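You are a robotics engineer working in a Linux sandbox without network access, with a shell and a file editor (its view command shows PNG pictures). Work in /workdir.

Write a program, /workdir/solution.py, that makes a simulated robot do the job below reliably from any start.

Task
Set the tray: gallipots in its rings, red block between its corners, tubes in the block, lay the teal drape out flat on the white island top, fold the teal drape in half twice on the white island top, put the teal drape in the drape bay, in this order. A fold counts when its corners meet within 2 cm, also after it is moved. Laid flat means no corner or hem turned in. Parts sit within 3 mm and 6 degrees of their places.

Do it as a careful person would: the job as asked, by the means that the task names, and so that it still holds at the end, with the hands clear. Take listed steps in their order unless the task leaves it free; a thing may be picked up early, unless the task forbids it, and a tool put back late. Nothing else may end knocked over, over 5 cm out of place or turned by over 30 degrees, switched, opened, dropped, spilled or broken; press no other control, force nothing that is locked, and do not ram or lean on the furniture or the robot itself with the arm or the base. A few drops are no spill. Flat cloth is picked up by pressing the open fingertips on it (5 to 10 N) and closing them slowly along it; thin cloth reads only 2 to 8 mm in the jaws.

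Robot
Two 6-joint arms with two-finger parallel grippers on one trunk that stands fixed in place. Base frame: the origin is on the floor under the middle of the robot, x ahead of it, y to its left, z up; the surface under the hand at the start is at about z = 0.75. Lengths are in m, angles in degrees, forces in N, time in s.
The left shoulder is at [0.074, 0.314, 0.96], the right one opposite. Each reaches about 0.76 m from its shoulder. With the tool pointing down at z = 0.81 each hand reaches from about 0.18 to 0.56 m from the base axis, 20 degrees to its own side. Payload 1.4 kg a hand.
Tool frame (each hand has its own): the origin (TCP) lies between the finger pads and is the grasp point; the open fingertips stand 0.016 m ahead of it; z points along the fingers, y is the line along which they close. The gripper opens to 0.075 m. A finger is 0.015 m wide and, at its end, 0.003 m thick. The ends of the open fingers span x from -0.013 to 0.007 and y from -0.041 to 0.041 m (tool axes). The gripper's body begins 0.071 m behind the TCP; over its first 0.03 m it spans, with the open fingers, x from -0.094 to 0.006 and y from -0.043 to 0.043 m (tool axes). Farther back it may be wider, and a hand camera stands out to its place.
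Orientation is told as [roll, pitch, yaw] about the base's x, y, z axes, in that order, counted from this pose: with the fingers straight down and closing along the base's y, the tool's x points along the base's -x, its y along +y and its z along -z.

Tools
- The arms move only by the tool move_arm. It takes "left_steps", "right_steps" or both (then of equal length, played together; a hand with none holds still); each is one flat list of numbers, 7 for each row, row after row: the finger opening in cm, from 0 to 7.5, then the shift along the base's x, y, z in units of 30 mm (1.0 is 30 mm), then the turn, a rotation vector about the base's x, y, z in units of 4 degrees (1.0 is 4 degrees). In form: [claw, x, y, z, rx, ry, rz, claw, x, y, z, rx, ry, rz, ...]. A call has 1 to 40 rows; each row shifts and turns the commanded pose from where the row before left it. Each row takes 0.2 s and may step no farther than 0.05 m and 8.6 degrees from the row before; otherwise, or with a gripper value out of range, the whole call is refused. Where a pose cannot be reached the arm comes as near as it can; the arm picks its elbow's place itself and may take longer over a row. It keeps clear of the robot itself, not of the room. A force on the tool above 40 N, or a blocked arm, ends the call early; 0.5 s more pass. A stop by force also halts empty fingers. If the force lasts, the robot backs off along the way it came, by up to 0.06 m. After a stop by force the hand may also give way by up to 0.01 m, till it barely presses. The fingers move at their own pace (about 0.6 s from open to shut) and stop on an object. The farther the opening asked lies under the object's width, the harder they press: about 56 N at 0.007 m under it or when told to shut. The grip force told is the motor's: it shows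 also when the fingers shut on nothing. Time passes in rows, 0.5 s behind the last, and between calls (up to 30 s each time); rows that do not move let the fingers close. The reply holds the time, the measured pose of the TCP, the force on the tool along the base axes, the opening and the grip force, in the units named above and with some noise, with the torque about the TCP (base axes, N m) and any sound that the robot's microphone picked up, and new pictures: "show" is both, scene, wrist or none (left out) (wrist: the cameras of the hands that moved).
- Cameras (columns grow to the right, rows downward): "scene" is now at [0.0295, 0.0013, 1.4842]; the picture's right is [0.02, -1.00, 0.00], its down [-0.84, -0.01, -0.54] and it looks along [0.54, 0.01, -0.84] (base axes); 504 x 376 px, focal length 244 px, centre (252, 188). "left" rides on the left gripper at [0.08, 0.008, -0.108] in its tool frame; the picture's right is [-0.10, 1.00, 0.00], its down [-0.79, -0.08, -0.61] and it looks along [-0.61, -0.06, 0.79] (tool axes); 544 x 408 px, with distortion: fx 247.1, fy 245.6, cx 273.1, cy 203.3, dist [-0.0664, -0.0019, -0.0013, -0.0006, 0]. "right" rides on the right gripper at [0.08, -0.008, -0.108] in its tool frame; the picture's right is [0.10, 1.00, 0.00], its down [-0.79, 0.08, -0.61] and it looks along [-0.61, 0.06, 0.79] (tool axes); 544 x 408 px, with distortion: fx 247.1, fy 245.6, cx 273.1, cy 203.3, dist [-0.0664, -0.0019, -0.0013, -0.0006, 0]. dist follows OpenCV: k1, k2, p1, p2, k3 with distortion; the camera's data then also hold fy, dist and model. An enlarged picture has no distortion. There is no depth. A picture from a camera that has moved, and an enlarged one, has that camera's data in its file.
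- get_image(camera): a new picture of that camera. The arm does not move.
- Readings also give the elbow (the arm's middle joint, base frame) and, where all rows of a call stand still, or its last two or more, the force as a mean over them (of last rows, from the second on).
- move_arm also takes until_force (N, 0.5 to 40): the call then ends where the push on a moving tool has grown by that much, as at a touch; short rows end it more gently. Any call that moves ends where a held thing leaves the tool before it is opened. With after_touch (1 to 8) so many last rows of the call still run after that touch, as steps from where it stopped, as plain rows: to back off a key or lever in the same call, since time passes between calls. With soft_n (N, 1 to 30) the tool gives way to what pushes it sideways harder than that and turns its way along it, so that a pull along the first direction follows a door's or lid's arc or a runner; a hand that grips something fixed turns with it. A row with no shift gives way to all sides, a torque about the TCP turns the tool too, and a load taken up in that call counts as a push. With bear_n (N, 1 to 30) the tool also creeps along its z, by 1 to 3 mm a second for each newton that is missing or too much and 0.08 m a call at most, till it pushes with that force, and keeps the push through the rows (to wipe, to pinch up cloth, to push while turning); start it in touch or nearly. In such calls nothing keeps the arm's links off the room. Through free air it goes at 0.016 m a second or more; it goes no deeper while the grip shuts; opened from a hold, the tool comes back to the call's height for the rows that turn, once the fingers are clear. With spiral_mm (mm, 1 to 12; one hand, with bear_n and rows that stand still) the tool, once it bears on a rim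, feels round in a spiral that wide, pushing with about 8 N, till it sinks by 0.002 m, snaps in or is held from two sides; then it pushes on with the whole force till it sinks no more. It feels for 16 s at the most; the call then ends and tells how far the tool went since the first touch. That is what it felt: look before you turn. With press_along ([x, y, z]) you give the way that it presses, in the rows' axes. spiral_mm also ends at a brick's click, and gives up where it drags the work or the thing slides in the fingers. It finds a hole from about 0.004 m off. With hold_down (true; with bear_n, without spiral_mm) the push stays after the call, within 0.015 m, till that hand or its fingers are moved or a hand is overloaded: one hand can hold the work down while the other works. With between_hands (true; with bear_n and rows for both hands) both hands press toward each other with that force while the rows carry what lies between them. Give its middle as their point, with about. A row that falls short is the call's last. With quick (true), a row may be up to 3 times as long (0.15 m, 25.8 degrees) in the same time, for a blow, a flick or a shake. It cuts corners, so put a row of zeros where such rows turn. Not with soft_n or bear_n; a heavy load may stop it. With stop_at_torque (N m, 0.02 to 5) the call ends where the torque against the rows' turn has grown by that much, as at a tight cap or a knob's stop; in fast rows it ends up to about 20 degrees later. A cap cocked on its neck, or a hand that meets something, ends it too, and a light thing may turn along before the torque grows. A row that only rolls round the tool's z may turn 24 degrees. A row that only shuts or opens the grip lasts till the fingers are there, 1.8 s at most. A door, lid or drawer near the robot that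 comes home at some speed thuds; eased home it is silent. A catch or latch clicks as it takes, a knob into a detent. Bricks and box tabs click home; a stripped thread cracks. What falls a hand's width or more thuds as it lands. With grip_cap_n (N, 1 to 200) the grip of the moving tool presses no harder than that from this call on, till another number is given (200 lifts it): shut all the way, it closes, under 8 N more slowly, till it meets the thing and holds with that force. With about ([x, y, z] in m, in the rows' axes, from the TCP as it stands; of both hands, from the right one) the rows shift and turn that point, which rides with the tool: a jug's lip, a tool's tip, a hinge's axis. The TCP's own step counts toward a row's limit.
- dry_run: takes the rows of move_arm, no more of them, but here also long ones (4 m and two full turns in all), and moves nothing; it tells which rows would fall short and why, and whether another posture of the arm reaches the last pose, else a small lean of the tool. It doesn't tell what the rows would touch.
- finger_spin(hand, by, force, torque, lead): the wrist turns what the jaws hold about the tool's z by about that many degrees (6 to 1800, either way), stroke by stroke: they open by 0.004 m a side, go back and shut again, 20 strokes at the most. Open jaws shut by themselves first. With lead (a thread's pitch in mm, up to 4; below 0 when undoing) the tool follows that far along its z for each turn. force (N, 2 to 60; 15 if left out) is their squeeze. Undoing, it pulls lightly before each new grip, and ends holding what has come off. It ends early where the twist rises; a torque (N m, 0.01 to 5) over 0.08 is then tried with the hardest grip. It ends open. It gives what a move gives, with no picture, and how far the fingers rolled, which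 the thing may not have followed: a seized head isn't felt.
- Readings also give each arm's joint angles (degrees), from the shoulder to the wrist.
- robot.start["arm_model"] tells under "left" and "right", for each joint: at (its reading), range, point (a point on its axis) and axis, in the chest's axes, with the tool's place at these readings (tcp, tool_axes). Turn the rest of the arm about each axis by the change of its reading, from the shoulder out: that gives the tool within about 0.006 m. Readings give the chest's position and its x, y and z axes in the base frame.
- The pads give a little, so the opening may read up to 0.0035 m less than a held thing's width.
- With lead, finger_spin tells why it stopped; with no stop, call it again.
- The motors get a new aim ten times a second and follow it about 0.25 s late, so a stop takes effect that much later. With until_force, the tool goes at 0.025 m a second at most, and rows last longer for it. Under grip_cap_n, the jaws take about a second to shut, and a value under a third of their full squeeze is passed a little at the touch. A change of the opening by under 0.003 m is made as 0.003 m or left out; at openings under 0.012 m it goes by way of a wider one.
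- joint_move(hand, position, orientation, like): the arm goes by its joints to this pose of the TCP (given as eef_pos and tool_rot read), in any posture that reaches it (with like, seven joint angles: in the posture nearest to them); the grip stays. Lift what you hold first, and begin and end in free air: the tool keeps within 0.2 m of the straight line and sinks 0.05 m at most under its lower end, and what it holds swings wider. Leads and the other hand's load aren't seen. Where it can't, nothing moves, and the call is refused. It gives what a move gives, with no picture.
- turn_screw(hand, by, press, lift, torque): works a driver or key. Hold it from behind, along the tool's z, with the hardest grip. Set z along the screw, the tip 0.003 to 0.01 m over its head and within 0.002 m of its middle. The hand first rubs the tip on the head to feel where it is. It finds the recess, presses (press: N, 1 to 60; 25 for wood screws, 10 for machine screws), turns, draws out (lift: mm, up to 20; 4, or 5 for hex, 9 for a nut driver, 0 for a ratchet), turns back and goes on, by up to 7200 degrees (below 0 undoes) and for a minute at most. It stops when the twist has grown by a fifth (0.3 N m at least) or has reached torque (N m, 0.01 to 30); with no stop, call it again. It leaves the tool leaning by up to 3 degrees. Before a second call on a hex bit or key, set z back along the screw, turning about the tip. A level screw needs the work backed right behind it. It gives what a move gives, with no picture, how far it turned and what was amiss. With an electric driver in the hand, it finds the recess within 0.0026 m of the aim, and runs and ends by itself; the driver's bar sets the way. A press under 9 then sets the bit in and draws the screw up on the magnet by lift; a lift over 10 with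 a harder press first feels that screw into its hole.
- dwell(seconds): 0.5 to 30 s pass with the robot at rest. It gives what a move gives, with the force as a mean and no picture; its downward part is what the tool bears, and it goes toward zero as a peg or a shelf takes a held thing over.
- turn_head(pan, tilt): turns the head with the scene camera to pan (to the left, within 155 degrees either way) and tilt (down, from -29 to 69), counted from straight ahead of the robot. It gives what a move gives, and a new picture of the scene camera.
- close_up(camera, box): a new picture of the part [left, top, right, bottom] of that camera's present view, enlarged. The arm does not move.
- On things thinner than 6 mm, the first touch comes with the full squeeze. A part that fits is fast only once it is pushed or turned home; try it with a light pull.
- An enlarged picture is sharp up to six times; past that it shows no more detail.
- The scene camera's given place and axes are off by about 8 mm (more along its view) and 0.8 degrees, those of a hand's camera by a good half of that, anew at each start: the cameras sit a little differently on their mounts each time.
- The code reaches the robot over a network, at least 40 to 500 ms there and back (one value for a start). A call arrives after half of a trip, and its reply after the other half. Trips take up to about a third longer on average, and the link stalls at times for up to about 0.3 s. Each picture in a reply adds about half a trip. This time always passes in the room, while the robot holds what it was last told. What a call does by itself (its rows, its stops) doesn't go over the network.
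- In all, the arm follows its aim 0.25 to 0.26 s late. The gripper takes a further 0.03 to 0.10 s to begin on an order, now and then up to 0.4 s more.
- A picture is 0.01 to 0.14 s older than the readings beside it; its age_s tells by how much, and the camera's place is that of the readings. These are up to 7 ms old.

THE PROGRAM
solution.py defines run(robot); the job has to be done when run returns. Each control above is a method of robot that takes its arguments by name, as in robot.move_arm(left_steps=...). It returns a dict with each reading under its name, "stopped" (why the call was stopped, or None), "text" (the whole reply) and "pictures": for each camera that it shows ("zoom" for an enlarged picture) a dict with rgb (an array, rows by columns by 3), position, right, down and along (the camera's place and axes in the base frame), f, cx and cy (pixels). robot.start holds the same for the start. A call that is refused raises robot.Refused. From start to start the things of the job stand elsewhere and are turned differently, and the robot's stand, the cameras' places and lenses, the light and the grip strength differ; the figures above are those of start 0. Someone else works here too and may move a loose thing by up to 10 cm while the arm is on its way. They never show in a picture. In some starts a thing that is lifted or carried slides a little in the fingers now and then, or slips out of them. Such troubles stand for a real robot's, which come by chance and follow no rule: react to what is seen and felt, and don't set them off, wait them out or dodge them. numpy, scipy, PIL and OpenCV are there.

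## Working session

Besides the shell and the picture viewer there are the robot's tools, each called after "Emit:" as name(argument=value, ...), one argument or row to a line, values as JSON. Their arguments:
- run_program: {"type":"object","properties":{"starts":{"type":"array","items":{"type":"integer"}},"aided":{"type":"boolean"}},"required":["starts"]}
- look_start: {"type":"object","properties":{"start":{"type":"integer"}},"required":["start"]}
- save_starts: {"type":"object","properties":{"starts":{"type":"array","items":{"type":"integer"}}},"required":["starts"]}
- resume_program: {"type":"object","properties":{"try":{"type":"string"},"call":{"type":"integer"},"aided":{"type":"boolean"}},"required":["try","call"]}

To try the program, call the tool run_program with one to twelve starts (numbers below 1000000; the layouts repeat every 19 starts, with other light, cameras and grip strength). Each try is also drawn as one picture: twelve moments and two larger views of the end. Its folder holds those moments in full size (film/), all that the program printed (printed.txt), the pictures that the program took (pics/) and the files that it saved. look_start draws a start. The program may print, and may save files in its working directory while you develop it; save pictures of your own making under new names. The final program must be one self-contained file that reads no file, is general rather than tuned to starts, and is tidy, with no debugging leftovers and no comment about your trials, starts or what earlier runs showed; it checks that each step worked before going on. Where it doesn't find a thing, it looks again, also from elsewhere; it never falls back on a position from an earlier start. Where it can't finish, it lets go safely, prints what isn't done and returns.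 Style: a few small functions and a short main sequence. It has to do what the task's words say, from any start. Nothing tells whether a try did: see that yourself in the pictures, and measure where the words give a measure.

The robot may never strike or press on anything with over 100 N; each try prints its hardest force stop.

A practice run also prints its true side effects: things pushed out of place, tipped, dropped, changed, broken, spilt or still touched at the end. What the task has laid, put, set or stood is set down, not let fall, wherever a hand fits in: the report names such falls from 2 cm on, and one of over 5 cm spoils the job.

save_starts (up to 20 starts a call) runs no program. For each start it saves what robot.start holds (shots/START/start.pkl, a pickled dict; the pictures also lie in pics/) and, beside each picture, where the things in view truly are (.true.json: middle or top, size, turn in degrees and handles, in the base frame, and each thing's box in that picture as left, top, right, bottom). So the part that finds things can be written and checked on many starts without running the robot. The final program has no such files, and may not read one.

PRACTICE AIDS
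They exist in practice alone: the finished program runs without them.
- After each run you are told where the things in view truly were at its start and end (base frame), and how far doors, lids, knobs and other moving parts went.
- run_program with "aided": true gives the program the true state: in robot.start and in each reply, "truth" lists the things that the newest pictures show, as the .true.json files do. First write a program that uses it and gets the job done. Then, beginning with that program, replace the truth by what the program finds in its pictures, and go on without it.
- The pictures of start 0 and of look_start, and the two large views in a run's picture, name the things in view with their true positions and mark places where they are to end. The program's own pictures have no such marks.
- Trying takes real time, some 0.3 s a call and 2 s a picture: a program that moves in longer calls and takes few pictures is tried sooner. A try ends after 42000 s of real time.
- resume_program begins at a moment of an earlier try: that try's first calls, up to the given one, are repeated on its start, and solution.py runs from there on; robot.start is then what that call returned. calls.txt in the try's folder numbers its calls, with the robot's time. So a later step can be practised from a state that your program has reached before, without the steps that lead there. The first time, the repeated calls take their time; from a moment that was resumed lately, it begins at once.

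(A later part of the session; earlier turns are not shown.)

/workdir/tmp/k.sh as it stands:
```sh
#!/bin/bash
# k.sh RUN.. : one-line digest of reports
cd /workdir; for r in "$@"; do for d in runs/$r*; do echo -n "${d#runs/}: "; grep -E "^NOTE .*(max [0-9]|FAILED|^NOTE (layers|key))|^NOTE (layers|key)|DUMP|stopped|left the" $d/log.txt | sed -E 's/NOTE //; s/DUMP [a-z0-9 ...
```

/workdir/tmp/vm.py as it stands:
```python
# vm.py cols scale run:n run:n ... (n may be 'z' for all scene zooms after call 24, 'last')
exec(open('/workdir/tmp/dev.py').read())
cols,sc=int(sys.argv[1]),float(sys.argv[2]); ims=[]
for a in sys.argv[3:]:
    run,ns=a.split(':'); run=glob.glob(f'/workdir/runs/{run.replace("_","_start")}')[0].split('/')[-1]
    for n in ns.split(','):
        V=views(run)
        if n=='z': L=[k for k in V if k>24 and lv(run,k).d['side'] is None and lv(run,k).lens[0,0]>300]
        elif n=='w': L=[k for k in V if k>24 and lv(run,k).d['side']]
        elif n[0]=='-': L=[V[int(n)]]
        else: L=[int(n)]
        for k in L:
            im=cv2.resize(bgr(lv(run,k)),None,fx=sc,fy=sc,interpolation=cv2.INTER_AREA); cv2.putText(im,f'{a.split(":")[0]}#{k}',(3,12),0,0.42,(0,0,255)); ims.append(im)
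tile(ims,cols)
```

Emit:
run_program(
  starts=[0,3,9,12,1,4,10,13,2,5,11,14],
  aided=true,
)

```text
start 0: the program ran to its end; ended at 363 s after 191 calls; force stops 1, the hardest at 54 N; side effects: none; picture: runs/080_start0/film.png
truly, at the start (base frame, m): steel gallipot middle [0.287, 0.375, 0.765], turned -32.0 degrees; steel gallipot middle [0.36, 0.375, 0.765], turned -90.0 degrees; red tube block middle [0.425, 0.362, 0.764], turned -100.0 degrees; flushing tube middle [0.519, 0.37, 0.794], turned -107.0 degrees; flushing tube middle [0.561, 0.357, 0.794], turned -107.0 degrees; teal drape middle [0.434, -0.245, 0.756], its own corners [[0.354, -0.088, 0.751], [0.28, -0.433, 0.751], [0.496, -0.38, 0.751], [0.569, -0.05, 0.751]], 48% lying open; white island top top [0.475, -0.165, 0.75], turned -90.0 degrees; drape bay top [0.486, 0.18, 0.754], turned -90.0 degrees; transfer tray middle [0.428, 0.18, 0.76], turned -90.0 degrees; island labels drawer middle [0.36, 0.115, 0.617], slid to 0.0 (shut 0.0, open 0.361); white tube stand middle [0.54, 0.363, 0.763], turned -107.0 degrees
truly, at the end (base frame, m): steel gallipot middle [0.287, 0.375, 0.765], turned -32.0 degrees; steel gallipot middle [0.36, 0.375, 0.765], turned -90.0 degrees; red tube block middle [0.425, 0.362, 0.764], turned -100.0 degrees; flushing tube middle [0.519, 0.37, 0.794], turned -107.0 degrees; flushing tube middle [0.561, 0.357, 0.794], turned -107.0 degrees; teal drape middle [0.394, -0.101, 0.756], its own corners [[0.475, -0.202, 0.751], [0.503, -0.192, 0.751], [0.326, -0.136, 0.768], [0.48, -0.195, 0.751]], 27% lying open; white island top top [0.475, -0.165, 0.75], turned -90.0 degrees; drape bay top [0.486, 0.18, 0.754], turned -90.0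 degrees; island denuding drawer middle [0.36, -0.495, 0.617], slid to 0.0 (shut 0.0, open 0.361); yellow carry incubator lid middle [0.329, -0.905, 0.913], turned to -0.0 degrees (shut 0.0, open 95.0); yellow carry incubator middle [0.34, -0.905, 0.838], turned 90.0 degrees; white tube stand middle [0.54, 0.363, 0.763], turned -107.0 degrees
truly, parts that move: island labels drawer slides from 0 (shut) to 361 (open) mm: 0 at the start, 0 to 0 on the way, 0 at the end; island denuding drawer slides from 0 (shut) to 361 (open) mm: 0 at the start, 0 to 0 on the way, 0 at the end; yellow carry incubator lid turns from 0 (shut) to 95 (open) degrees: -0 at the start, -0 to -0 on the way, -0 at the end; island tissue drawer slides from 0 (shut) to 361 (open) mm: 0 at the start, 0 to 0 on the way, 0 at the end; island blocks drawer slides from 0 (shut) to 361 (open) mm: 0 at the start, 0 to 0 on the way, 0 at the end; island fourth cable flap turns from 0 (shut) to 95 (open) degrees: -0 at the start, -0 to -0 on the way, -0 at the end; island third cable flap turns from 0 (shut) to 95 (open) degrees: -0 at the start, -0 to -0 on the way, -0 at the end

start 3: the program ran to its end; ended at 398 s after 183 calls; force stops 0; side effects: none; picture: runs/080_start3/film.png
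truly, at the start (base frame, m): steel gallipot middle [0.314, 0.423, 0.765], turned 122.0 degrees; steel gallipot middle [0.399, 0.449, 0.765], turned -63.0 degrees; red tube block middle [0.531, 0.421, 0.764], turned -99.0 degrees; flushing tube middle [0.629, 0.447, 0.794], turned -86.0 degrees; flushing tube middle [0.673, 0.45, 0.794], turned -86.0 degrees; teal drape middle [0.429, -0.178, 0.756], its own corners [[0.363, -0.015, 0.751], [0.259, -0.352, 0.751], [0.479, -0.318, 0.751], [0.58, 0.004, 0.751]], 47% lying open; white island top top [0.525, -0.115, 0.75], turned -90.0 degrees; drape bay top [0.536, 0.23, 0.754], turned -90.0 degrees; transfer tray middle [0.478, 0.23, 0.76], turned -90.0 degrees; island labels drawer middle [0.41, 0.165, 0.617], slid to 0.0 (shut 0.0, open 0.361)
truly, at the end (base frame, m): steel gallipot middle [0.314, 0.423, 0.765], turned 122.0 degrees; steel gallipot middle [0.399, 0.449, 0.765], turned -63.0 degrees; red tube block middle [0.531, 0.421, 0.764], turned -99.0 degrees; flushing tube middle [0.629, 0.447, 0.794], turned -86.0 degrees; flushing tube middle [0.673, 0.45, 0.794], turned -86.0 degrees; teal drape middle [0.416, -0.089, 0.757], its own corners [[0.468, -0.103, 0.754], [0.523, -0.179, 0.754], [0.451, -0.174, 0.779], [0.498, -0.178, 0.751]], 28% lying open; white island top top [0.525, -0.115, 0.75], turned -90.0 degrees; drape bay top [0.536, 0.23, 0.754], turned -90.0 degrees; yellow carry incubator lid middle [0.379, -0.855, 0.913], turned to -0.0 degrees (shut 0.0, open 95.0); yellow carry incubator middle [0.39, -0.855, 0.838], turned 90.0 degrees; island denuding drawer middle [0.41, -0.445, 0.617], slid to 0.0 (shut 0.0, open 0.361); transfer tray middle [0.478, 0.23, 0.76], turned -90.0 degrees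; yellow carry incubator latch middle [0.497, -0.855, 0.933], turned to 0.0 degrees (shut 0.0, open 90.0)
truly, parts that move: island labels drawer slides from 0 (shut) to 361 (open) mm: 0 at the start, 0 to 0 on the way, 0 at the end; yellow carry incubator lid turns from 0 (shut) to 95 (open) degrees: -0 at the start, -0 to -0 on the way, -0 at the end; island denuding drawer slides from 0 (shut) to 361 (open) mm: 0 at the start, 0 to 0 on the way, 0 at the end; island tissue drawer slides from 0 (shut) to 361 (open) mm: 0 at the start, 0 to 0 on the way, 0 at the end; island blocks drawer slides from 0 (shut) to 361 (open) mm: 0 at the start, 0 to 0 on the way, 0 at the end; yellow carry incubator latch turns from 0 (shut) to 90 (open) degrees: 0 at the start, 0 to 0 on the way, 0 at the end; yellow carry incubator power switch turns from -11 (shut) to 11 (open) degrees: -11 at the start, -11 to -11 on the way, -11 at the end; island fourth cable flap turns from 0 (shut) to 95 (open) degrees: -0 at the start, -0 to -0 on the way, -0 at the end

start 9: the program ran to its end; ended at 314 s after 161 calls; force stops 0; side effects: et drape is still touched; picture: runs/080_start9/film.png
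truly, at the start (base frame, m): steel gallipot middle [0.295, 0.306, 0.765], turned -78.0 degrees; steel gallipot middle [0.361, 0.283, 0.765], turned -91.0 degrees; red tube block middle [0.435, 0.279, 0.764], turned -99.0 degrees; flushing tube middle [0.529, 0.255, 0.794], turned -75.0 degrees; flushing tube middle [0.571, 0.266, 0.794], turned -75.0 degrees; teal drape middle [0.462, -0.344, 0.756], its own corners [[0.314, -0.248, 0.751], [0.423, -0.584, 0.751], [0.583, -0.43, 0.751], [0.482, -0.108, 0.751]], 48% lying open; white island top top [0.475, -0.265, 0.75], turned -90.0 degrees; drape bay top [0.486, 0.08, 0.754], turned -90.0 degrees; transfer tray middle [0.428, 0.08, 0.76], turned -90.0 degrees; island labels drawer middle [0.36, 0.015, 0.617], slid to 0.0 (shut 0.0, open 0.361); white tube stand middle [0.55, 0.261, 0.763], turned -75.0 degrees
truly, at the end (base frame, m): steel gallipot middle [0.361, 0.283, 0.765], turned -91.0 degrees; red tube block middle [0.435, 0.279, 0.764], turned -99.0 degrees; flushing tube middle [0.529, 0.255, 0.794], turned -75.0 degrees; flushing tube middle [0.571, 0.266, 0.794], turned -75.0 degrees; teal drape middle [0.457, -0.215, 0.754], its own corners [[0.625, -0.31, 0.751], [0.344, -0.307, 0.797], [0.305, -0.318, 0.751], [0.655, -0.266, 0.756]], 48% lying open; white island top top [0.475, -0.265, 0.75], turned -90.0 degrees; drape bay top [0.486, 0.08, 0.754], turned -90.0 degrees; transfer tray middle [0.428, 0.08, 0.76], turned -90.0 degrees; island labels drawer middle [0.36, 0.015, 0.617], slid to 0.0 (shut 0.0, open 0.361); island denuding drawer middle [0.36, -0.595, 0.617], slid to 0.0 (shut 0.0, open 0.361)
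truly, parts that move: island labels drawer slides from 0 (shut) to 361 (open) mm: 0 at the start, 0 to 0 on the way, 0 at the end; island denuding drawer slides from 0 (shut) to 361 (open) mm: 0 at the start, 0 to 0 on the way, 0 at the end; island tissue drawer slides from 0 (shut) to 361 (open) mm: 0 at the start, 0 to 0 on the way, 0 at the end; island blocks drawer slides from 0 (shut) to 361 (open) mm: 0 at the start, 0 to 0 on the way, 0 at the end; island third cable flap turns from 0 (shut) to 95 (open) degrees: -0 at the start, -0 to -0 on the way, -0 at the end; island fourth cable flap turns from 0 (shut) to 95 (open) degrees: -0 at the start, -0 to -0 on the way, -0 at the end

start 12: the program ran to its end; ended at 315 s after 177 calls; force stops 0; side effects: none; picture: runs/080_start12/film.png
truly, at the start (base frame, m): steel gallipot middle [0.283, 0.428, 0.765], turned 62.0 degrees; steel gallipot middle [0.395, 0.436, 0.765], turned -93.0 degrees; red tube block middle [0.462, 0.448, 0.764], turned -90.0 degrees; flushing tube middle [0.583, 0.406, 0.794], turned -89.0 degrees; flushing tube middle [0.627, 0.407, 0.794], turned -89.0 degrees; teal drape middle [0.436, -0.18, 0.756], its own corners [[0.328, -0.041, 0.751], [0.319, -0.394, 0.751], [0.522, -0.301, 0.751], [0.532, 0.036, 0.751]], 48% lying open; white island top top [0.475, -0.115, 0.75], turned -90.0 degrees; drape bay top [0.486, 0.23, 0.754], turned -90.0 degrees; transfer tray middle [0.428, 0.23, 0.76], turned -90.0 degrees; island labels drawer middle [0.36, 0.165, 0.617], slid to 0.0 (shut 0.0, open 0.361)
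truly, at the end (base frame, m): steel gallipot middle [0.283, 0.428, 0.765], turned 62.0 degrees; steel gallipot middle [0.395, 0.436, 0.765], turned -93.0 degrees; red tube block middle [0.462, 0.448, 0.764], turned -90.0 degrees; flushing tube middle [0.583, 0.406, 0.794], turned -89.0 degrees; flushing tube middle [0.627, 0.407, 0.794], turned -89.0 degrees; teal drape middle [0.391, -0.052, 0.759], its own corners [[0.491, -0.157, 0.752], [0.499, -0.137, 0.755], [0.274, -0.05, 0.756], [0.495, -0.144, 0.751]], 28% lying open; white island top top [0.475, -0.115, 0.75], turned -90.0 degrees; drape bay top [0.486, 0.23, 0.754], turned -90.0 degrees; yellow carry incubator lid middle [0.329, -0.855, 0.913], turned to -0.0 degrees (shut 0.0, open 95.0); island denuding drawer middle [0.36, -0.445, 0.617], slid to 0.0 (shut 0.0, open 0.361); yellow carry incubator middle [0.34, -0.855, 0.838], turned 90.0 degrees; transfer tray middle [0.428, 0.23, 0.76], turned -90.0 degrees; yellow carry incubator latch middle [0.447, -0.855, 0.933], turned to 0.0 degrees (shut 0.0, open 90.0)
truly, parts that move: island labels drawer slides from 0 (shut) to 361 (open) mm: 0 at the start, 0 to 0 on the way, 0 at the end; yellow carry incubator lid turns from 0 (shut) to 95 (open) degrees: -0 at the start, -0 to -0 on the way, -0 at the end; island denuding drawer slides from 0 (shut) to 361 (open) mm: 0 at the start, 0 to 0 on the way, 0 at the end; yellow carry incubator latch turns from 0 (shut) to 90 (open) degrees: 0 at the start, 0 to 0 on the way, 0 at the end; island tissue drawer slides from 0 (shut) to 361 (open) mm: 0 at the start, 0 to 0 on the way, 0 at the end; island blocks drawer slides from 0 (shut) to 361 (open) mm: 0 at the start, 0 to 0 on the way, 0 at the end;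 island fourth cable flap turns from 0 (shut) to 95 (open) degrees: -0 at the start, -0 to -0 on the way, -0 at the end

start 1: the program ran to its end; ended at 371 s after 178 calls; force stops 0; side effects: none; picture: runs/080_start1/film.png
truly, at the start (base frame, m): steel gallipot middle [0.282, 0.377, 0.765], turned 84.0 degrees; steel gallipot middle [0.344, 0.351, 0.765], turned -84.0 degrees; red tube block middle [0.429, 0.376, 0.764], turned -93.0 degrees; flushing tube middle [0.496, 0.386, 0.794], turned -88.0 degrees; flushing tube middle [0.54, 0.387, 0.794], turned -88.0 degrees; teal drape middle [0.413, -0.225, 0.756], its own corners [[0.325, -0.072, 0.751], [0.269, -0.42, 0.751], [0.482, -0.356, 0.751], [0.538, -0.023, 0.752]], 47% lying open; white island top top [0.475, -0.165, 0.75], turned -90.0 degrees; drape bay top [0.486, 0.18, 0.754], turned -90.0 degrees; transfer tray middle [0.428, 0.18, 0.76], turned -90.0 degrees; white tube stand middle [0.518, 0.387, 0.763], turned -88.0 degrees; island labels drawer middle [0.36, 0.115, 0.617], slid to 0.0 (shut 0.0, open 0.361)
truly, at the end (base frame, m): steel gallipot middle [0.282, 0.377, 0.765], turned 84.0 degrees; steel gallipot middle [0.344, 0.351, 0.765], turned -84.0 degrees; red tube block middle [0.429, 0.376, 0.764], turned -93.0 degrees; flushing tube middle [0.496, 0.386, 0.794], turned -88.0 degrees; flushing tube middle [0.54, 0.387, 0.794], turned -88.0 degrees; teal drape middle [0.392, -0.121, 0.758], its own corners [[0.476, -0.129, 0.754], [0.356, -0.075, 0.757], [0.484, -0.21, 0.757], [0.49, -0.214, 0.751]], 24% lying open; white island top top [0.475, -0.165, 0.75], turned -90.0 degrees; drape bay top [0.486, 0.18, 0.754], turned -90.0 degrees; island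 denuding drawer middle [0.36, -0.495, 0.617], slid to 0.0 (shut 0.0, open 0.361); yellow carry incubator lid middle [0.329, -0.905, 0.913], turned to -0.0 degrees (shut 0.0, open 95.0); white tube stand middle [0.518, 0.387, 0.763], turned -88.0 degrees; yellow carry incubator middle [0.34, -0.905, 0.838], turned 90.0 degrees
truly, parts that move: island labels drawer slides from 0 (shut) to 361 (open) mm: 0 at the start, 0 to 0 on the way, 0 at the end; island denuding drawer slides from 0 (shut) to 361 (open) mm: 0 at the start, 0 to 0 on the way, 0 at the end; yellow carry incubator lid turns from 0 (shut) to 95 (open) degrees: -0 at the start, -0 to -0 on the way, -0 at the end; island tissue drawer slides from 0 (shut) to 361 (open) mm: 0 at the start, 0 to 0 on the way, 0 at the end; island blocks drawer slides from 0 (shut) to 361 (open) mm: 0 at the start, 0 to 0 on the way, 0 at the end; yellow carry incubator power switch turns from -11 (shut) to 11 (open) degrees: -11 at the start, -11 to -11 on the way, -11 at the end; island fourth cable flap turns from 0 (shut) to 95 (open) degrees: -0 at the start, -0 to -0 on the way, -0 at the end; island third cable flap turns from 0 (shut) to 95 (open) degrees: -0 at the start, -0 to -0 on the way, -0 at the end

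start 4: the program ran to its end; ended at 264 s after 154 calls; force stops 0; side effects: et drape is still touched; picture: runs/080_start4/film.png
truly, at the start (base frame, m): steel gallipot middle [0.306, 0.308, 0.765], turned -158.0 degrees; steel gallipot middle [0.438, 0.328, 0.765], turned -105.0 degrees; red tube block middle [0.497, 0.331, 0.764], turned -91.0 degrees; flushing tube middle [0.553, 0.345, 0.794], turned -90.0 degrees; flushing tube middle [0.597, 0.345, 0.794], turned -90.0 degrees; teal drape middle [0.443, -0.259, 0.756], its own corners [[0.305, -0.148, 0.751], [0.378, -0.493, 0.751], [0.554, -0.357, 0.751], [0.486, -0.026, 0.751]], 47% lying open; white island top top [0.525, -0.215, 0.75], turned -90.0 degrees; drape bay top [0.536, 0.13, 0.754], turned -90.0 degrees; transfer tray middle [0.478, 0.13, 0.76], turned -90.0 degrees; island labels drawer middle [0.41, 0.065, 0.617], slid to 0.0 (shut 0.0, open 0.361); white tube stand middle [0.575, 0.345, 0.763], turned -90.0 degrees
truly, at the end (base frame, m): steel gallipot middle [0.438, 0.328, 0.765], turned -105.0 degrees; red tube block middle [0.497, 0.331, 0.764], turned -91.0 degrees; flushing tube middle [0.553, 0.345, 0.794], turned -90.0 degrees; flushing tube middle [0.597, 0.345, 0.794], turned -90.0 degrees; teal drape middle [0.482, -0.158, 0.753], its own corners [[0.672, -0.236, 0.751], [0.346, -0.267, 0.78], [0.325, -0.272, 0.751], [0.672, -0.225, 0.751]], 50% lying open; white island top top [0.525, -0.215, 0.75], turned -90.0 degrees; drape bay top [0.536, 0.13, 0.754], turned -90.0 degrees; island labels drawer middle [0.41, 0.065, 0.617], slid to 0.0 (shut 0.0, open 0.361); transfer tray middle [0.478, 0.13, 0.76], turned -90.0 degrees; island denuding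 drawer middle [0.41, -0.545, 0.617], slid to 0.0 (shut 0.0, open 0.361); island tissue drawer middle [0.402, 0.065, 0.428], slid to 0.0 (shut 0.0, open 0.361)
truly, parts that move: island labels drawer slides from 0 (shut) to 361 (open) mm: 0 at the start, 0 to 0 on the way, 0 at the end; island denuding drawer slides from 0 (shut) to 361 (open) mm: 0 at the start, 0 to 0 on the way, 0 at the end; island tissue drawer slides from 0 (shut) to 361 (open) mm: 0 at the start, 0 to 0 on the way, 0 at the end; island blocks drawer slides from 0 (shut) to 361 (open) mm: 0 at the start, 0 to 0 on the way, 0 at the end; island fourth cable flap turns from 0 (shut) to 95 (open) degrees: -0 at the start, -0 to -0 on the way, -0 at the end

start 10: the program ran to its end; ended at 298 s after 159 calls; force stops 0; side effects: et drape is still touched; picture: runs/080_start10/film.png
truly, at the start (base frame, m): steel gallipot middle [0.323, 0.312, 0.765], turned 144.0 degrees; steel gallipot middle [0.421, 0.3, 0.765], turned -82.0 degrees; red tube block middle [0.497, 0.337, 0.764], turned -100.0 degrees; flushing tube middle [0.571, 0.342, 0.794], turned -99.0 degrees; flushing tube middle [0.615, 0.335, 0.794], turned -99.0 degrees; teal drape middle [0.485, -0.261, 0.756], its own corners [[0.338, -0.164, 0.751], [0.444, -0.501, 0.751], [0.605, -0.347, 0.751], [0.507, -0.026, 0.751]], 47% lying open; white island top top [0.525, -0.215, 0.75], turned -90.0 degrees; drape bay top [0.536, 0.13, 0.754], turned -90.0 degrees; transfer tray middle [0.478, 0.13, 0.76], turned -90.0 degrees; island labels drawer middle [0.41, 0.065, 0.617], slid to 0.0 (shut 0.0, open 0.361); white tube stand middle [0.593, 0.339, 0.763], turned -99.0 degrees
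truly, at the end (base frame, m): steel gallipot middle [0.323, 0.312, 0.765], turned 144.0 degrees; red tube block middle [0.497, 0.337, 0.764], turned -100.0 degrees; flushing tube middle [0.571, 0.342, 0.794], turned -99.0 degrees; flushing tube middle [0.615, 0.335, 0.794], turned -99.0 degrees; teal drape middle [0.49, -0.174, 0.753], its own corners [[0.664, -0.28, 0.752], [0.35, -0.246, 0.797], [0.319, -0.262, 0.753], [0.67, -0.263, 0.751]], 50% lying open; white island top top [0.525, -0.215, 0.75], turned -90.0 degrees; drape bay top [0.536, 0.13, 0.754], turned -90.0 degrees; transfer tray middle [0.478, 0.13, 0.76], turned -90.0 degrees; island labels drawer middle [0.41, 0.065, 0.617], slid to 0.0 (shut 0.0, open 0.361); island denuding drawer middle [0.41, -0.545, 0.617], slid to 0.0 (shut 0.0, open 0.361); island tissue drawer middle [0.402, 0.065, 0.428], slid to 0.0 (shut 0.0, open 0.361)
truly, parts that move: island labels drawer slides from 0 (shut) to 361 (open) mm: 0 at the start, 0 to 0 on the way, 0 at the end; island denuding drawer slides from 0 (shut) to 361 (open) mm: 0 at the start, 0 to 0 on the way, 0 at the end; island tissue drawer slides from 0 (shut) to 361 (open) mm: 0 at the start, 0 to 0 on the way, 0 at the end; island blocks drawer slides from 0 (shut) to 361 (open) mm: 0 at the start, 0 to 0 on the way, 0 at the end; island fourth cable flap turns from 0 (shut) to 95 (open) degrees: -0 at the start, -0 to -0 on the way, -0 at the end; island third cable flap turns from 0 (shut) to 95 (open) degrees: -0 at the start, -0 to -0 on the way, -0 at the end

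start 13: the program ran to its end; ended at 365 s after 186 calls; force stops 0; side effects: none; picture: runs/080_start13/film.png
truly, at the start (base frame, m): steel gallipot middle [0.247, 0.454, 0.765], turned 100.0 degrees; steel gallipot middle [0.361, 0.408, 0.765], turned -108.0 degrees; red tube block middle [0.432, 0.428, 0.764], turned -86.0 degrees; flushing tube middle [0.516, 0.416, 0.794], turned -62.0 degrees; flushing tube middle [0.555, 0.437, 0.794], turned -62.0 degrees; teal drape middle [0.36, -0.146, 0.756], its own corners [[0.237, -0.018, 0.751], [0.267, -0.37, 0.751], [0.458, -0.257, 0.751], [0.432, 0.08, 0.751]], 47% lying open; white island top top [0.475, -0.115, 0.75], turned -90.0 degrees; drape bay top [0.486, 0.23, 0.754], turned -90.0 degrees; transfer tray middle [0.428, 0.23, 0.76], turned -90.0 degrees; island labels drawer middle [0.36, 0.165, 0.617], slid to 0.0 (shut 0.0, open 0.361); white tube stand middle [0.535, 0.427, 0.763], turned -62.0 degrees
truly, at the end (base frame, m): steel gallipot middle [0.247, 0.454, 0.765], turned 100.0 degrees; steel gallipot middle [0.361, 0.408, 0.765], turned -108.0 degrees; red tube block middle [0.432, 0.428, 0.764], turned -86.0 degrees; flushing tube middle [0.516, 0.416, 0.794], turned -62.0 degrees; flushing tube middle [0.555, 0.437, 0.794], turned -62.0 degrees; teal drape middle [0.389, -0.058, 0.761], its own corners [[0.496, -0.136, 0.76], [0.419, -0.132, 0.756], [0.324, -0.108, 0.782], [0.492, -0.137, 0.751]], 25% lying open; white island top top [0.475, -0.115, 0.75], turned -90.0 degrees; drape bay top [0.486, 0.23, 0.754], turned -90.0 degrees; yellow carry incubator lid middle [0.329, -0.855, 0.913], turned to -0.0 degrees (shut 0.0, open 95.0); island denuding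 drawer middle [0.36, -0.445, 0.617], slid to 0.0 (shut 0.0, open 0.361); yellow carry incubator middle [0.34, -0.855, 0.838], turned 90.0 degrees; white tube stand middle [0.535, 0.427, 0.763], turned -62.0 degrees; transfer tray middle [0.428, 0.23, 0.76], turned -90.0 degrees
truly, parts that move: island labels drawer slides from 0 (shut) to 361 (open) mm: 0 at the start, 0 to 0 on the way, 0 at the end; island denuding drawer slides from 0 (shut) to 361 (open) mm: 0 at the start, 0 to 0 on the way, 0 at the end; yellow carry incubator lid turns from 0 (shut) to 95 (open) degrees: -0 at the start, -0 to -0 on the way, -0 at the end; yellow carry incubator latch turns from 0 (shut) to 90 (open) degrees: 0 at the start, 0 to 0 on the way, 0 at the end; island tissue drawer slides from 0 (shut) to 361 (open) mm: 0 at the start, 0 to 0 on the way, 0 at the end; island blocks drawer slides from 0 (shut) to 361 (open) mm: 0 at the start, 0 to 0 on the way, 0 at the end; island fourth cable flap turns from 0 (shut) to 95 (open) degrees: -0 at the start, -0 to -0 on the way, -0 at the end; island third cable flap turns from 0 (shut) to 95 (open) degrees: -0 at the start, -0 to -0 on the way, -0 at the end

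start 2: the program ran to its end; ended at 321 s after 178 calls; force stops 0; side effects: none; picture: runs/080_start2/film.png
truly, at the start (base frame, m): steel gallipot middle [0.286, 0.352, 0.765], turned -104.0 degrees; steel gallipot middle [0.37, 0.327, 0.765], turned -84.0 degrees; red tube block middle [0.484, 0.326, 0.764], turned -111.0 degrees; flushing tube middle [0.573, 0.314, 0.794], turned -62.0 degrees; flushing tube middle [0.612, 0.335, 0.794], turned -62.0 degrees; teal drape middle [0.353, -0.274, 0.756], its own corners [[0.236, -0.142, 0.751], [0.249, -0.494, 0.751], [0.446, -0.39, 0.751], [0.435, -0.053, 0.751]], 48% lying open; white island top top [0.475, -0.215, 0.75], turned -90.0 degrees; drape bay top [0.486, 0.13, 0.754], turned -90.0 degrees; transfer tray middle [0.428, 0.13, 0.76], turned -90.0 degrees; island labels drawer middle [0.36, 0.065, 0.617], slid to 0.0 (shut 0.0, open 0.361); white tube stand middle [0.593, 0.324, 0.763], turned -62.0 degrees
truly, at the end (base frame, m): steel gallipot middle [0.286, 0.352, 0.765], turned -104.0 degrees; steel gallipot middle [0.37, 0.327, 0.765], turned -84.0 degrees; red tube block middle [0.484, 0.326, 0.764], turned -111.0 degrees; flushing tube middle [0.573, 0.314, 0.794], turned -62.0 degrees; flushing tube middle [0.612, 0.335, 0.794], turned -62.0 degrees; teal drape middle [0.379, -0.175, 0.757], its own corners [[0.487, -0.268, 0.756], [0.33, -0.114, 0.76], [0.421, -0.276, 0.756], [0.488, -0.27, 0.751]], 27% lying open; white island top top [0.475, -0.215, 0.75], turned -90.0 degrees; drape bay top [0.486, 0.13, 0.754], turned -90.0 degrees; island denuding drawer middle [0.36, -0.545, 0.617], slid to 0.0 (shut 0.0, open 0.361)
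truly, parts that move: island labels drawer slides from 0 (shut) to 361 (open) mm: 0 at the start, 0 to 0 on the way, 0 at the end; island denuding drawer slides from 0 (shut) to 361 (open) mm: 0 at the start, 0 to 0 on the way, 0 at the end; yellow carry incubator lid turns from 0 (shut) to 95 (open) degrees: -0 at the start, -0 to -0 on the way, -0 at the end; island tissue drawer slides from 0 (shut) to 361 (open) mm: 0 at the start, 0 to 0 on the way, 0 at the end; island blocks drawer slides from 0 (shut) to 361 (open) mm: 0 at the start, 0 to 0 on the way, 0 at the end; island fourth cable flap turns from 0 (shut) to 95 (open) degrees: -0 at the start, -0 to -0 on the way, -0 at the end

start 5: the program ran to its end; ended at 346 s after 180 calls; force stops 0; side effects: none; picture: runs/080_start5/film.png
truly, at the start (base frame, m): steel gallipot middle [0.297, 0.436, 0.765], turned -108.0 degrees; steel gallipot middle [0.391, 0.409, 0.765], turned -100.0 degrees; red tube block middle [0.505, 0.425, 0.764], turned -90.0 degrees; flushing tube middle [0.578, 0.427, 0.794], turned -68.0 degrees; flushing tube middle [0.619, 0.443, 0.794], turned -68.0 degrees; teal drape middle [0.461, -0.187, 0.756], its own corners [[0.399, -0.021, 0.751], [0.286, -0.355, 0.751], [0.508, -0.327, 0.751], [0.617, -0.009, 0.751]], 48% lying open; white island top top [0.525, -0.115, 0.75], turned -90.0 degrees; drape bay top [0.536, 0.23, 0.754], turned -90.0 degrees; transfer tray middle [0.478, 0.23, 0.76], turned -90.0 degrees; island labels drawer middle [0.41, 0.165, 0.617], slid to 0.0 (shut 0.0, open 0.361)
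truly, at the end (base frame, m): steel gallipot middle [0.297, 0.436, 0.765], turned -108.0 degrees; steel gallipot middle [0.391, 0.409, 0.765], turned -100.0 degrees; red tube block middle [0.505, 0.425, 0.764], turned -90.0 degrees; flushing tube middle [0.578, 0.427, 0.794], turned -68.0 degrees; flushing tube middle [0.619, 0.443, 0.794], turned -68.0 degrees; teal drape middle [0.398, -0.062, 0.756], its own corners [[0.502, -0.142, 0.755], [0.511, -0.131, 0.764], [0.503, -0.126, 0.768], [0.502, -0.135, 0.751]], 26% lying open; white island top top [0.525, -0.115, 0.75], turned -90.0 degrees; drape bay top [0.536, 0.23, 0.754], turned -90.0 degrees; yellow carry incubator lid middle [0.379, -0.855, 0.913], turned to -0.0 degrees (shut 0.0, open 95.0); island denuding drawer middle [0.41, -0.445, 0.617], slid to 0.0 (shut 0.0, open 0.361); yellow carry incubator middle [0.39, -0.855, 0.838], turned 90.0 degrees
truly, parts that move: island labels drawer slides from 0 (shut) to 361 (open) mm: 0 at the start, 0 to 0 on the way, 0 at the end; island denuding drawer slides from 0 (shut) to 361 (open) mm: 0 at the start, 0 to 0 on the way, 0 at the end; yellow carry incubator lid turns from 0 (shut) to 95 (open) degrees: -0 at the start, -0 to -0 on the way, -0 at the end; island tissue drawer slides from 0 (shut) to 361 (open) mm: 0 at the start, 0 to 0 on the way, 0 at the end; island fourth cable flap turns from 0 (shut) to 95 (open) degrees: -0 at the start, -0 to -0 on the way, -0 at the end; island blocks drawer slides from 0 (shut) to 361 (open) mm: 0 at the start, 0 to 0 on the way, 0 at the end; island third cable flap turns from 0 (shut) to 95 (open) degrees: -0 at the start, -0 to -0 on the way, -0 at the end; yellow carry incubator power switch turns from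 -11 (shut) to 11 (open) degrees: -11 at the start, -11 to -11 on the way, -11 at the end

start 11: the program ran to its end; ended at 319 s after 171 calls; force stops 0; side effects: none; picture: runs/080_start11/film.png
truly, at the start (base frame, m): steel gallipot middle [0.26, 0.421, 0.765], turned 161.0 degrees; steel gallipot middle [0.35, 0.411, 0.765], turned -94.0 degrees; red tube block middle [0.465, 0.419, 0.764], turned 109.0 degrees; flushing tube middle [0.581, 0.422, 0.794], turned -111.0 degrees; flushing tube middle [0.623, 0.407, 0.794], turned -111.0 degrees; teal drape middle [0.469, -0.171, 0.756], its own corners [[0.376, -0.021, 0.751], [0.332, -0.371, 0.751], [0.543, -0.3, 0.751], [0.587, 0.035, 0.751]], 47% lying open; white island top top [0.475, -0.115, 0.75], turned -90.0 degrees; drape bay top [0.486, 0.23, 0.754], turned -90.0 degrees; transfer tray middle [0.428, 0.23, 0.76], turned -90.0 degrees; white tube stand middle [0.602, 0.414, 0.763], turned -111.0 degrees; island labels drawer middle [0.36, 0.165, 0.617], slid to 0.0 (shut 0.0, open 0.361)
truly, at the end (base frame, m): steel gallipot middle [0.26, 0.421, 0.765], turned 161.0 degrees; steel gallipot middle [0.35, 0.411, 0.765], turned -94.0 degrees; red tube block middle [0.465, 0.419, 0.764], turned 109.0 degrees; flushing tube middle [0.581, 0.422, 0.794], turned -111.0 degrees; flushing tube middle [0.623, 0.407, 0.794], turned -111.0 degrees; teal drape middle [0.397, -0.091, 0.755], its own corners [[0.488, -0.186, 0.754], [0.495, -0.173, 0.752], [0.477, -0.181, 0.77], [0.489, -0.189, 0.751]], 27% lying open; white island top top [0.475, -0.115, 0.75], turned -90.0 degrees; drape bay top [0.486, 0.23, 0.754], turned -90.0 degrees; yellow carry incubator lid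 middle [0.329, -0.855, 0.913], turned to -0.0 degrees (shut 0.0, open 95.0); island denuding drawer middle [0.36, -0.445, 0.617], slid to 0.0 (shut 0.0, open 0.361); yellow carry incubator middle [0.34, -0.855, 0.838], turned 90.0 degrees; yellow carry incubator latch middle [0.447, -0.855, 0.933], turned to 0.0 degrees (shut 0.0, open 90.0); transfer tray middle [0.428, 0.23, 0.76], turned -90.0 degrees
truly, parts that move: island labels drawer slides from 0 (shut) to 361 (open) mm: 0 at the start, 0 to 0 on the way, 0 at the end; island denuding drawer slides from 0 (shut) to 361 (open) mm: 0 at the start, 0 to 0 on the way, 0 at the end; yellow carry incubator lid turns from 0 (shut) to 95 (open) degrees: -0 at the start, -0 to -0 on the way, -0 at the end; yellow carry incubator latch turns from 0 (shut) to 90 (open) degrees: 0 at the start, 0 to 0 on the way, 0 at the end; island tissue drawer slides from 0 (shut) to 361 (open) mm: 0 at the start, 0 to 0 on the way, 0 at the end; island fourth cable flap turns from 0 (shut) to 95 (open) degrees: -0 at the start, -0 to -0 on the way, -0 at the end; island blocks drawer slides from 0 (shut) to 361 (open) mm: 0 at the start, 0 to 0 on the way, 0 at the end; island third cable flap turns from 0 (shut) to 95 (open) degrees: -0 at the start, -0 to -0 on the way, -0 at the end

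start 14: the program ran to its end; ended at 354 s after 168 calls; force stops 0; side effects: none; picture: runs/080_start14/film.png
truly, at the start (base frame, m): steel gallipot middle [0.297, 0.261, 0.765], turned -72.0 degrees; steel gallipot middle [0.381, 0.255, 0.765], turned 105.0 degrees; red tube block middle [0.491, 0.275, 0.764], turned -83.0 degrees; flushing tube middle [0.564, 0.294, 0.794], turned -93.0 degrees; flushing tube middle [0.608, 0.292, 0.794], turned -93.0 degrees; teal drape middle [0.379, -0.332, 0.756], its own corners [[0.26, -0.202, 0.751], [0.279, -0.554, 0.751], [0.473, -0.445, 0.751], [0.458, -0.109, 0.751]], 47% lying open; white island top top [0.475, -0.265, 0.75], turned -90.0 degrees; drape bay top [0.486, 0.08, 0.754], turned -90.0 degrees; transfer tray middle [0.428, 0.08, 0.76], turned -90.0 degrees; island labels drawer middle [0.36, 0.015, 0.617], slid to 0.0 (shut 0.0, open 0.361); white tube stand middle [0.586, 0.293, 0.763], turned -93.0 degrees
truly, at the end (base frame, m): steel gallipot middle [0.297, 0.261, 0.765], turned -72.0 degrees; steel gallipot middle [0.381, 0.255, 0.765], turned 105.0 degrees; red tube block middle [0.491, 0.275, 0.764], turned -83.0 degrees; flushing tube middle [0.564, 0.294, 0.794], turned -93.0 degrees; flushing tube middle [0.608, 0.292, 0.794], turned -93.0 degrees; teal drape middle [0.402, -0.202, 0.756], its own corners [[0.506, -0.294, 0.754], [0.501, -0.296, 0.755], [0.333, -0.242, 0.766], [0.503, -0.287, 0.751]], 27% lying open; white island top top [0.475, -0.265, 0.75], turned -90.0 degrees; drape bay top [0.486, 0.08, 0.754], turned -90.0 degrees; island denuding drawer middle [0.36, -0.595, 0.617], slid to 0.0 (shut 0.0, open 0.361)
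truly, parts that move: island labels drawer slides from 0 (shut) to 361 (open) mm: 0 at the start, 0 to 0 on the way, 0 at the end; island denuding drawer slides from 0 (shut) to 361 (open) mm: 0 at the start, 0 to 0 on the way, 0 at the end; island blocks drawer slides from 0 (shut) to 361 (open) mm: 0 at the start, 0 to 0 on the way, 0 at the end; island fourth cable flap turns from 0 (shut) to 95 (open) degrees: -0 at the start, -0 to -0 on the way, -0 at the end; island third cable flap turns from 0 (shut) to 95 (open) degrees: -0 at the start, -0 to -0 on the way, -0 at the end
```

```bash
cd /workdir; python3 tmp/jaw.py 080; grep -h -E "FAILED|stopped" runs/080*/log.txt | cut -c1-250; for d in runs/080*; do n=$(grep -E "^PEEK " $d/log.txt | sed 's/.* //' | sed -n 2p); a="$a $(echo ${d#runs/} | sed 's/_start/_/'):$n"; done; python3 tmp/vm.py 4 0.7 $a
```

```text
start0 l w2.3 t27 r43 up36 | r w0.0 t26 r44 | r w2.0 t30 r45 up22 | flat [[0 344 7] [-6 353 0]]
     | r w2.3 t26 r46 up17 | l w1.6 t26 r41 up-8 | fold1 [[4 -9 4] [0 1 15]]
     | r w2.0 t27 r49 up18 | l w3.9 t30 r32 up-144 | fold2 [[-5 -7 0] [23 3 0] [-154 59 17]]
start1 l w2.2 t27 r31 up17 | r w0.0 t25 r29 | r w1.9 t29 r30 up0 | flat [[-10 343 2] [-5 355 0]]
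     | r w1.9 t26 r29 up1 | l w2.2 t27 r30 up11 | fold1 [[-80 -15 18] [-78 20 3]]
     | r w2.2 t27 r31 up15 | l w1.9 t30 r28 up-100 | fold2 [[-14 85 3] [-134 139 6] [-6 4 6]]
start10 l w2.1 t29 r32 up18 | r w2.6 t25 r31 up-8 | flat [[-10 352 0] [35 347 0]]
     | r w2.3 t26 r28 up6 | l w2.1 t27 r28 up12 | fold1 [[12 -5 1] [6 7 16]]
     | r w1.8 t26 r32 up2
start11 l w2.2 t33 r17 up0 | r w2.6 t32 r14 up1 | flat [[4 350 0] [9 356 0]]
     | r w2.8 t33 r13 up2 | l w2.8 t37 r16 up1 | fold1 [[-5 -2 9] [-17 13 17]]
     | r w4.0 t35 r16 up6 | l w2.3 t31 r31 up-37 | fold2 [[-1 3 3] [6 16 1] [-12 8 19]]
start12 l w2.0 t27 r45 up13 | r w0.0 t25 r44 | r w2.0 t28 r44 up-1 | flat [[20 345 -2] [21 356 1]]
     | r w2.0 t27 r43 up0 | l w2.0 t28 r44 up9 | fold1 [[8 -9 2] [-8 2 5]]
     | r w1.7 t27 r47 up7 | l w3.0 t28 r29 up-50 | fold2 [[-4 -13 1] [4 7 4] [-221 94 5]]
start13 l w11.1 t26 r29 | r w2.6 t26 r29 up-2 | flat [[-16 352 2] [28 338 0]]
     | r w2.2 t27 r29 up11 | l w2.2 t26 r30 up12 | fold1 [[-2 3 11] [3 9 14]]
     | r w1.9 t27 r30 up25 | l w2.6 t28 r27 up-28 | fold2 [[4 1 9] [-73 5 5] [-168 29 31]]
start14 l w2.2 t35 r16 up3 | r w2.6 t33 r16 up0 | flat [[2 355 0] [3 356 0]]
     | r w3.5 t32 r16 up0 | l w2.6 t34 r12 up-1 | fold1 [[3 -2 13] [-1 5 7]]
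     | r w1.6 t32 r18 up16 | l w2.6 t30 r28 up-146 | fold2 [[3 -7 3] [-2 -9 4] [-170 45 15]]
start2 l w2.7 t34 r14 up3 | r w2.9 t34 r16 up6 | flat [[0 356 0] [3 356 0]]
     | r w2.9 t32 r15 up1 | l w2.7 t33 r12 up2 | fold1 [[-3 -4 12] [-5 6 14]]
     | r w2.0 t34 r18 up5 | l w1.8 t29 r27 up-108 | fold2 [[-1 2 5] [-158 156 9] [-67 -6 5]]
start3 l w2.5 t28 r46 up10 | r w1.5 t27 r45 up-16 | flat [[-28 341 0] [-34 349 0]]
     | r w2.1 t27 r44 up19 | l w2.1 t27 r44 up11 | fold1 [[-80 -33 3] [4 8 12]]
     | r w2.7 t29 r45 up33 | l w2.3 t30 r30 up-35 | fold2 [[-30 75 3] [25 -1 3] [-47 4 28]]
start4 l w2.1 t26 r30 up23 | r w2.5 t27 r30 up2 | flat [[-3 348 3] [2 356 0]]
     | r w2.3 t27 r31 up9 | l w2.1 t25 r28 up12 | fold1 [[-51 -9 13] [-1 10 17]]
     | r w1.9 t26 r34 up32
start5 l w2.7 t34 r17 up1 | r w2.1 t31 r15 up4 | flat [[-15 355 -1] [36 346 0]]
     | r w2.7 t29 r16 up6 | l w2.7 t34 r15 up1 | fold1 [[7 -4 10] [1 3 7]]
     | r w4.5 t36 r18 up4 | l w2.7 t29 r32 up-55 | fold2 [[0 -7 4] [9 4 13] [1 9 17]]
start9 l w1.9 t29 r49 up38 | r w2.1 t27 r47 up-5 | flat [[-30 339 -9] [-42 353 6]]
     | r w2.1 t26 r44 up8 | l w1.9 t25 r38 up22 | fold1 [[-23 -2 -2] [6 4 3]]
     | r w1.9 t26 r47 up44
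#39 move_arm t=87.2 | r n=2 at [ 0.2996 -0.3779  0.7772] err [-0.1  1.5 -0.7][ 0.1  0.4 -0.2  0.3 -0.2  0.1] F[-0.3  0.3  0.5] w=0.0 g=21.7  stopped in row 2 (right hand): the held thing left the tool; the commanded pose is now the measured one
#170 move_arm t=328.3 | l n=7 at [ 0.3145 -0.0617  0.764 ] err [ 0.3 -1.3 -1.2][ 0.1  0.6 -0.8  0.5  0.1 -0.1] F[0.1 0.9 0. ] w=0.0378 g=0.3  left hand out of reach, approached as far as the arm can: row 6 (row 6: the arm would meet the other arm; sh
#37 move_arm t=92.6 | r n=2 at [ 0.28   -0.3954  0.7795] err [-0.7  0.3  1.5][-0.1 -0.1 -0.4  0.9 -0.1 -0. ] F[-0.6 -0.3  1. ] w=0.0 g=40.7  stopped in row 2 (right hand): the held thing left the tool; the commanded pose is now the measured one
NOTE FAILED Slipped("the drape's hem was not where it had been seen") [('run', 1657), ('run', 1696), ('cloth_chain', 1680), ('<lambda>', 1678), ('fold_again', 1511), ('scoop', 1277), ('look_at_hem', 1269)]
#37 move_arm t=80.2 | r n=2 at [ 0.3347 -0.34    0.7791] err [-0.1 -1.2  1.1][-0.2 -0.1 -0.3  0.5  0.  -0.3] F[-0.3  0.2  0.5] w=0.0 g=22.5  stopped in row 2 (right hand): the held thing left the tool; the commanded pose is now the measured one
NOTE FAILED Slipped("the drape's hem was not where it had been seen") [('run', 1657), ('run', 1696), ('cloth_chain', 1680), ('<lambda>', 1678), ('fold_again', 1511), ('scoop', 1277), ('look_at_hem', 1269)]
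NOTE FAILED Slipped("the drape's hem was not where it had been seen") [('run', 1657), ('run', 1696), ('cloth_chain', 1680), ('<lambda>', 1678), ('fold_again', 1511), ('scoop', 1277), ('look_at_hem', 1269)]
```

View /workdir/tmp/m.png

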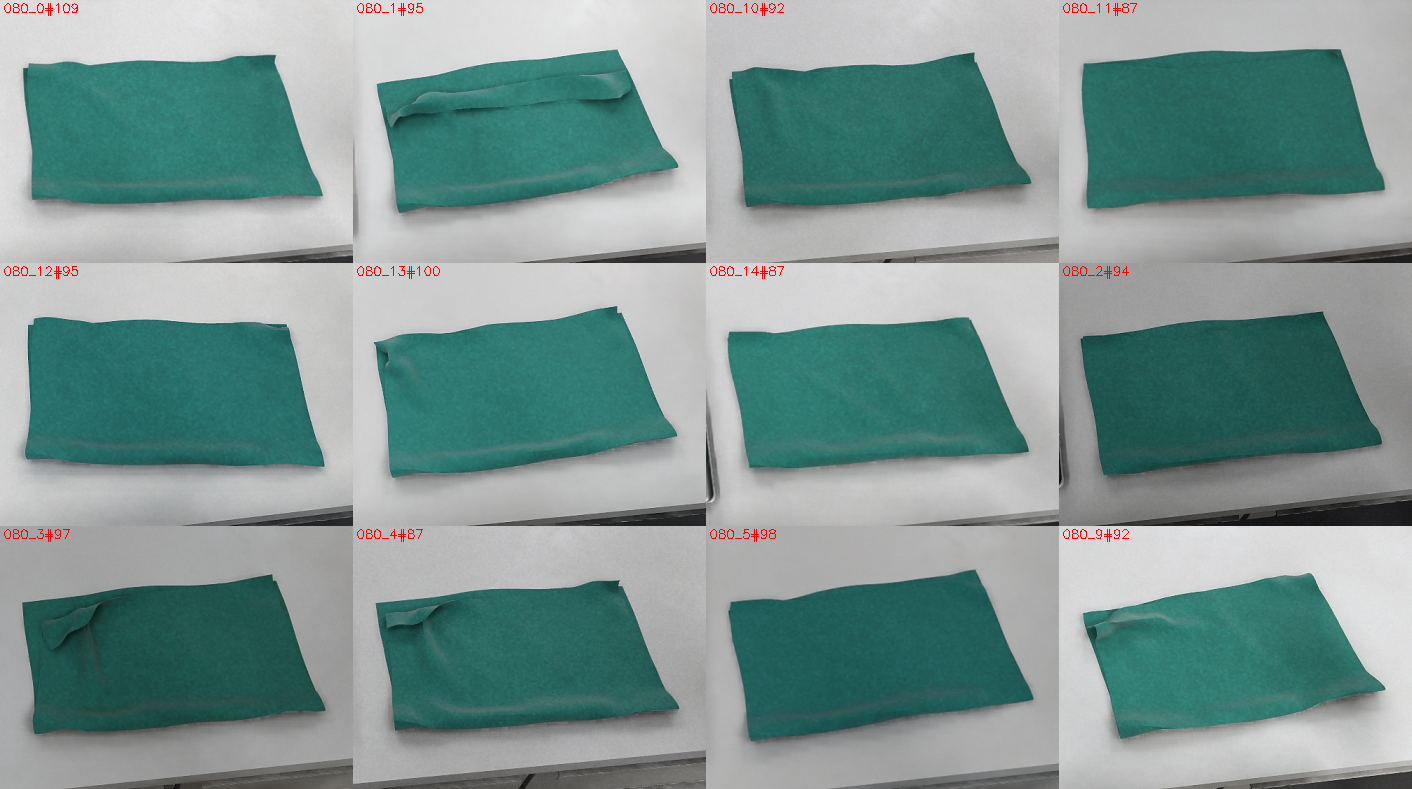

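```bash
cd /workdir; a=""; for s in 10 13 5 3; do n=$(grep -E "^PEEK " runs/080_start$s/log.txt | sed 's/.* //' | sed -n 1p); a="$a 080_$s:$n"; done; python3 tmp/vm.py 4 0.7 $a 080_5:-1 080_11:-1 080_4:-5 080_9:-5 080_10:-5 080_5:$(grep PEEKW runs/080_start5/log.txt | sed 's/.* //') 080_11:$(grep PEEKW runs/080_start11/log.txt | sed 's/.* //') 080_2:$(grep PEEKW runs/080_start2/log.txt | sed 's/.* //'); grep -E "NOTE sides" runs/080_start{10,13,5,3}/log.txt | awk -F: '!s[$1]++'; tmp/k.sh 080_start{2,5,11,14}
```

```text
runs/080_start10/log.txt:NOTE sides [351, 396, 325, 409]
runs/080_start13/log.txt:NOTE sides [351, 388, 345, 406]
runs/080_start5/log.txt:NOTE sides [354, 393, 353, 418]
runs/080_start3/log.txt:NOTE sides [340, 412, 348, 407]
080_start2: key V 0.015 0.035;@21;flat [[0 356 0] [3 356 0]] max 356;@61;fold1 [[-3 -4 12] [-5 6 14]] max 16;@94;pressed [[-5 -2 12] [-6 7 14]] max 16;@127;turned [[-1 4 11] [3 11 16]] max 19;@143;key BC [18 34 14] AD [-1 5];fold2 [[-1 2 5] [-158 156 9] [-67 -6 5]] max 222;@178;
080_start5: key V 0.015 0.035;@21;flat [[-15 355 -1] [36 346 0]] max 355;@59;fold1 [[7 -4 10] [1 3 7]] max 12;@98;pressed [[6 -2 8] [0 3 8]] max 10;@131;turned [[0 -7 7] [4 2 7]] max 9;@145;key BC [0 -2 4] AD [0 -6];fold2 [[0 -7 4] [9 4 13] [1 9 17]] max 20;@180;
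080_start11: key V 0.015 0.035;@21;flat [[4 350 0] [9 356 0]] max 356;@54;fold1 [[-5 -2 9] [-17 13 17]] max 27;@87;pressed [[-4 -1 9] [-19 14 17]] max 29;@120;turned [[-1 4 9] [4 26 17]] max 31;@136;key BC [0 22 16] AD [-1 4];fold2 [[-1 3 3] [6 16 1] [-12 8 19]] max 26;@171;
080_start14: key V 0.015 0.035;@21;flat [[2 355 0] [3 356 0]] max 356;@54;fold1 [[3 -2 13] [-1 5 7]] max 13;@87;pressed [[4 -1 12] [0 5 7]] max 12;@120;turned [[1 -4 10] [1 3 8]] max 10;@134;key BC [30 14 23] AD [1 -5];fold2 [[3 -7 3] [-2 -9 4] [-170 45 15]] max 181;@168;
```

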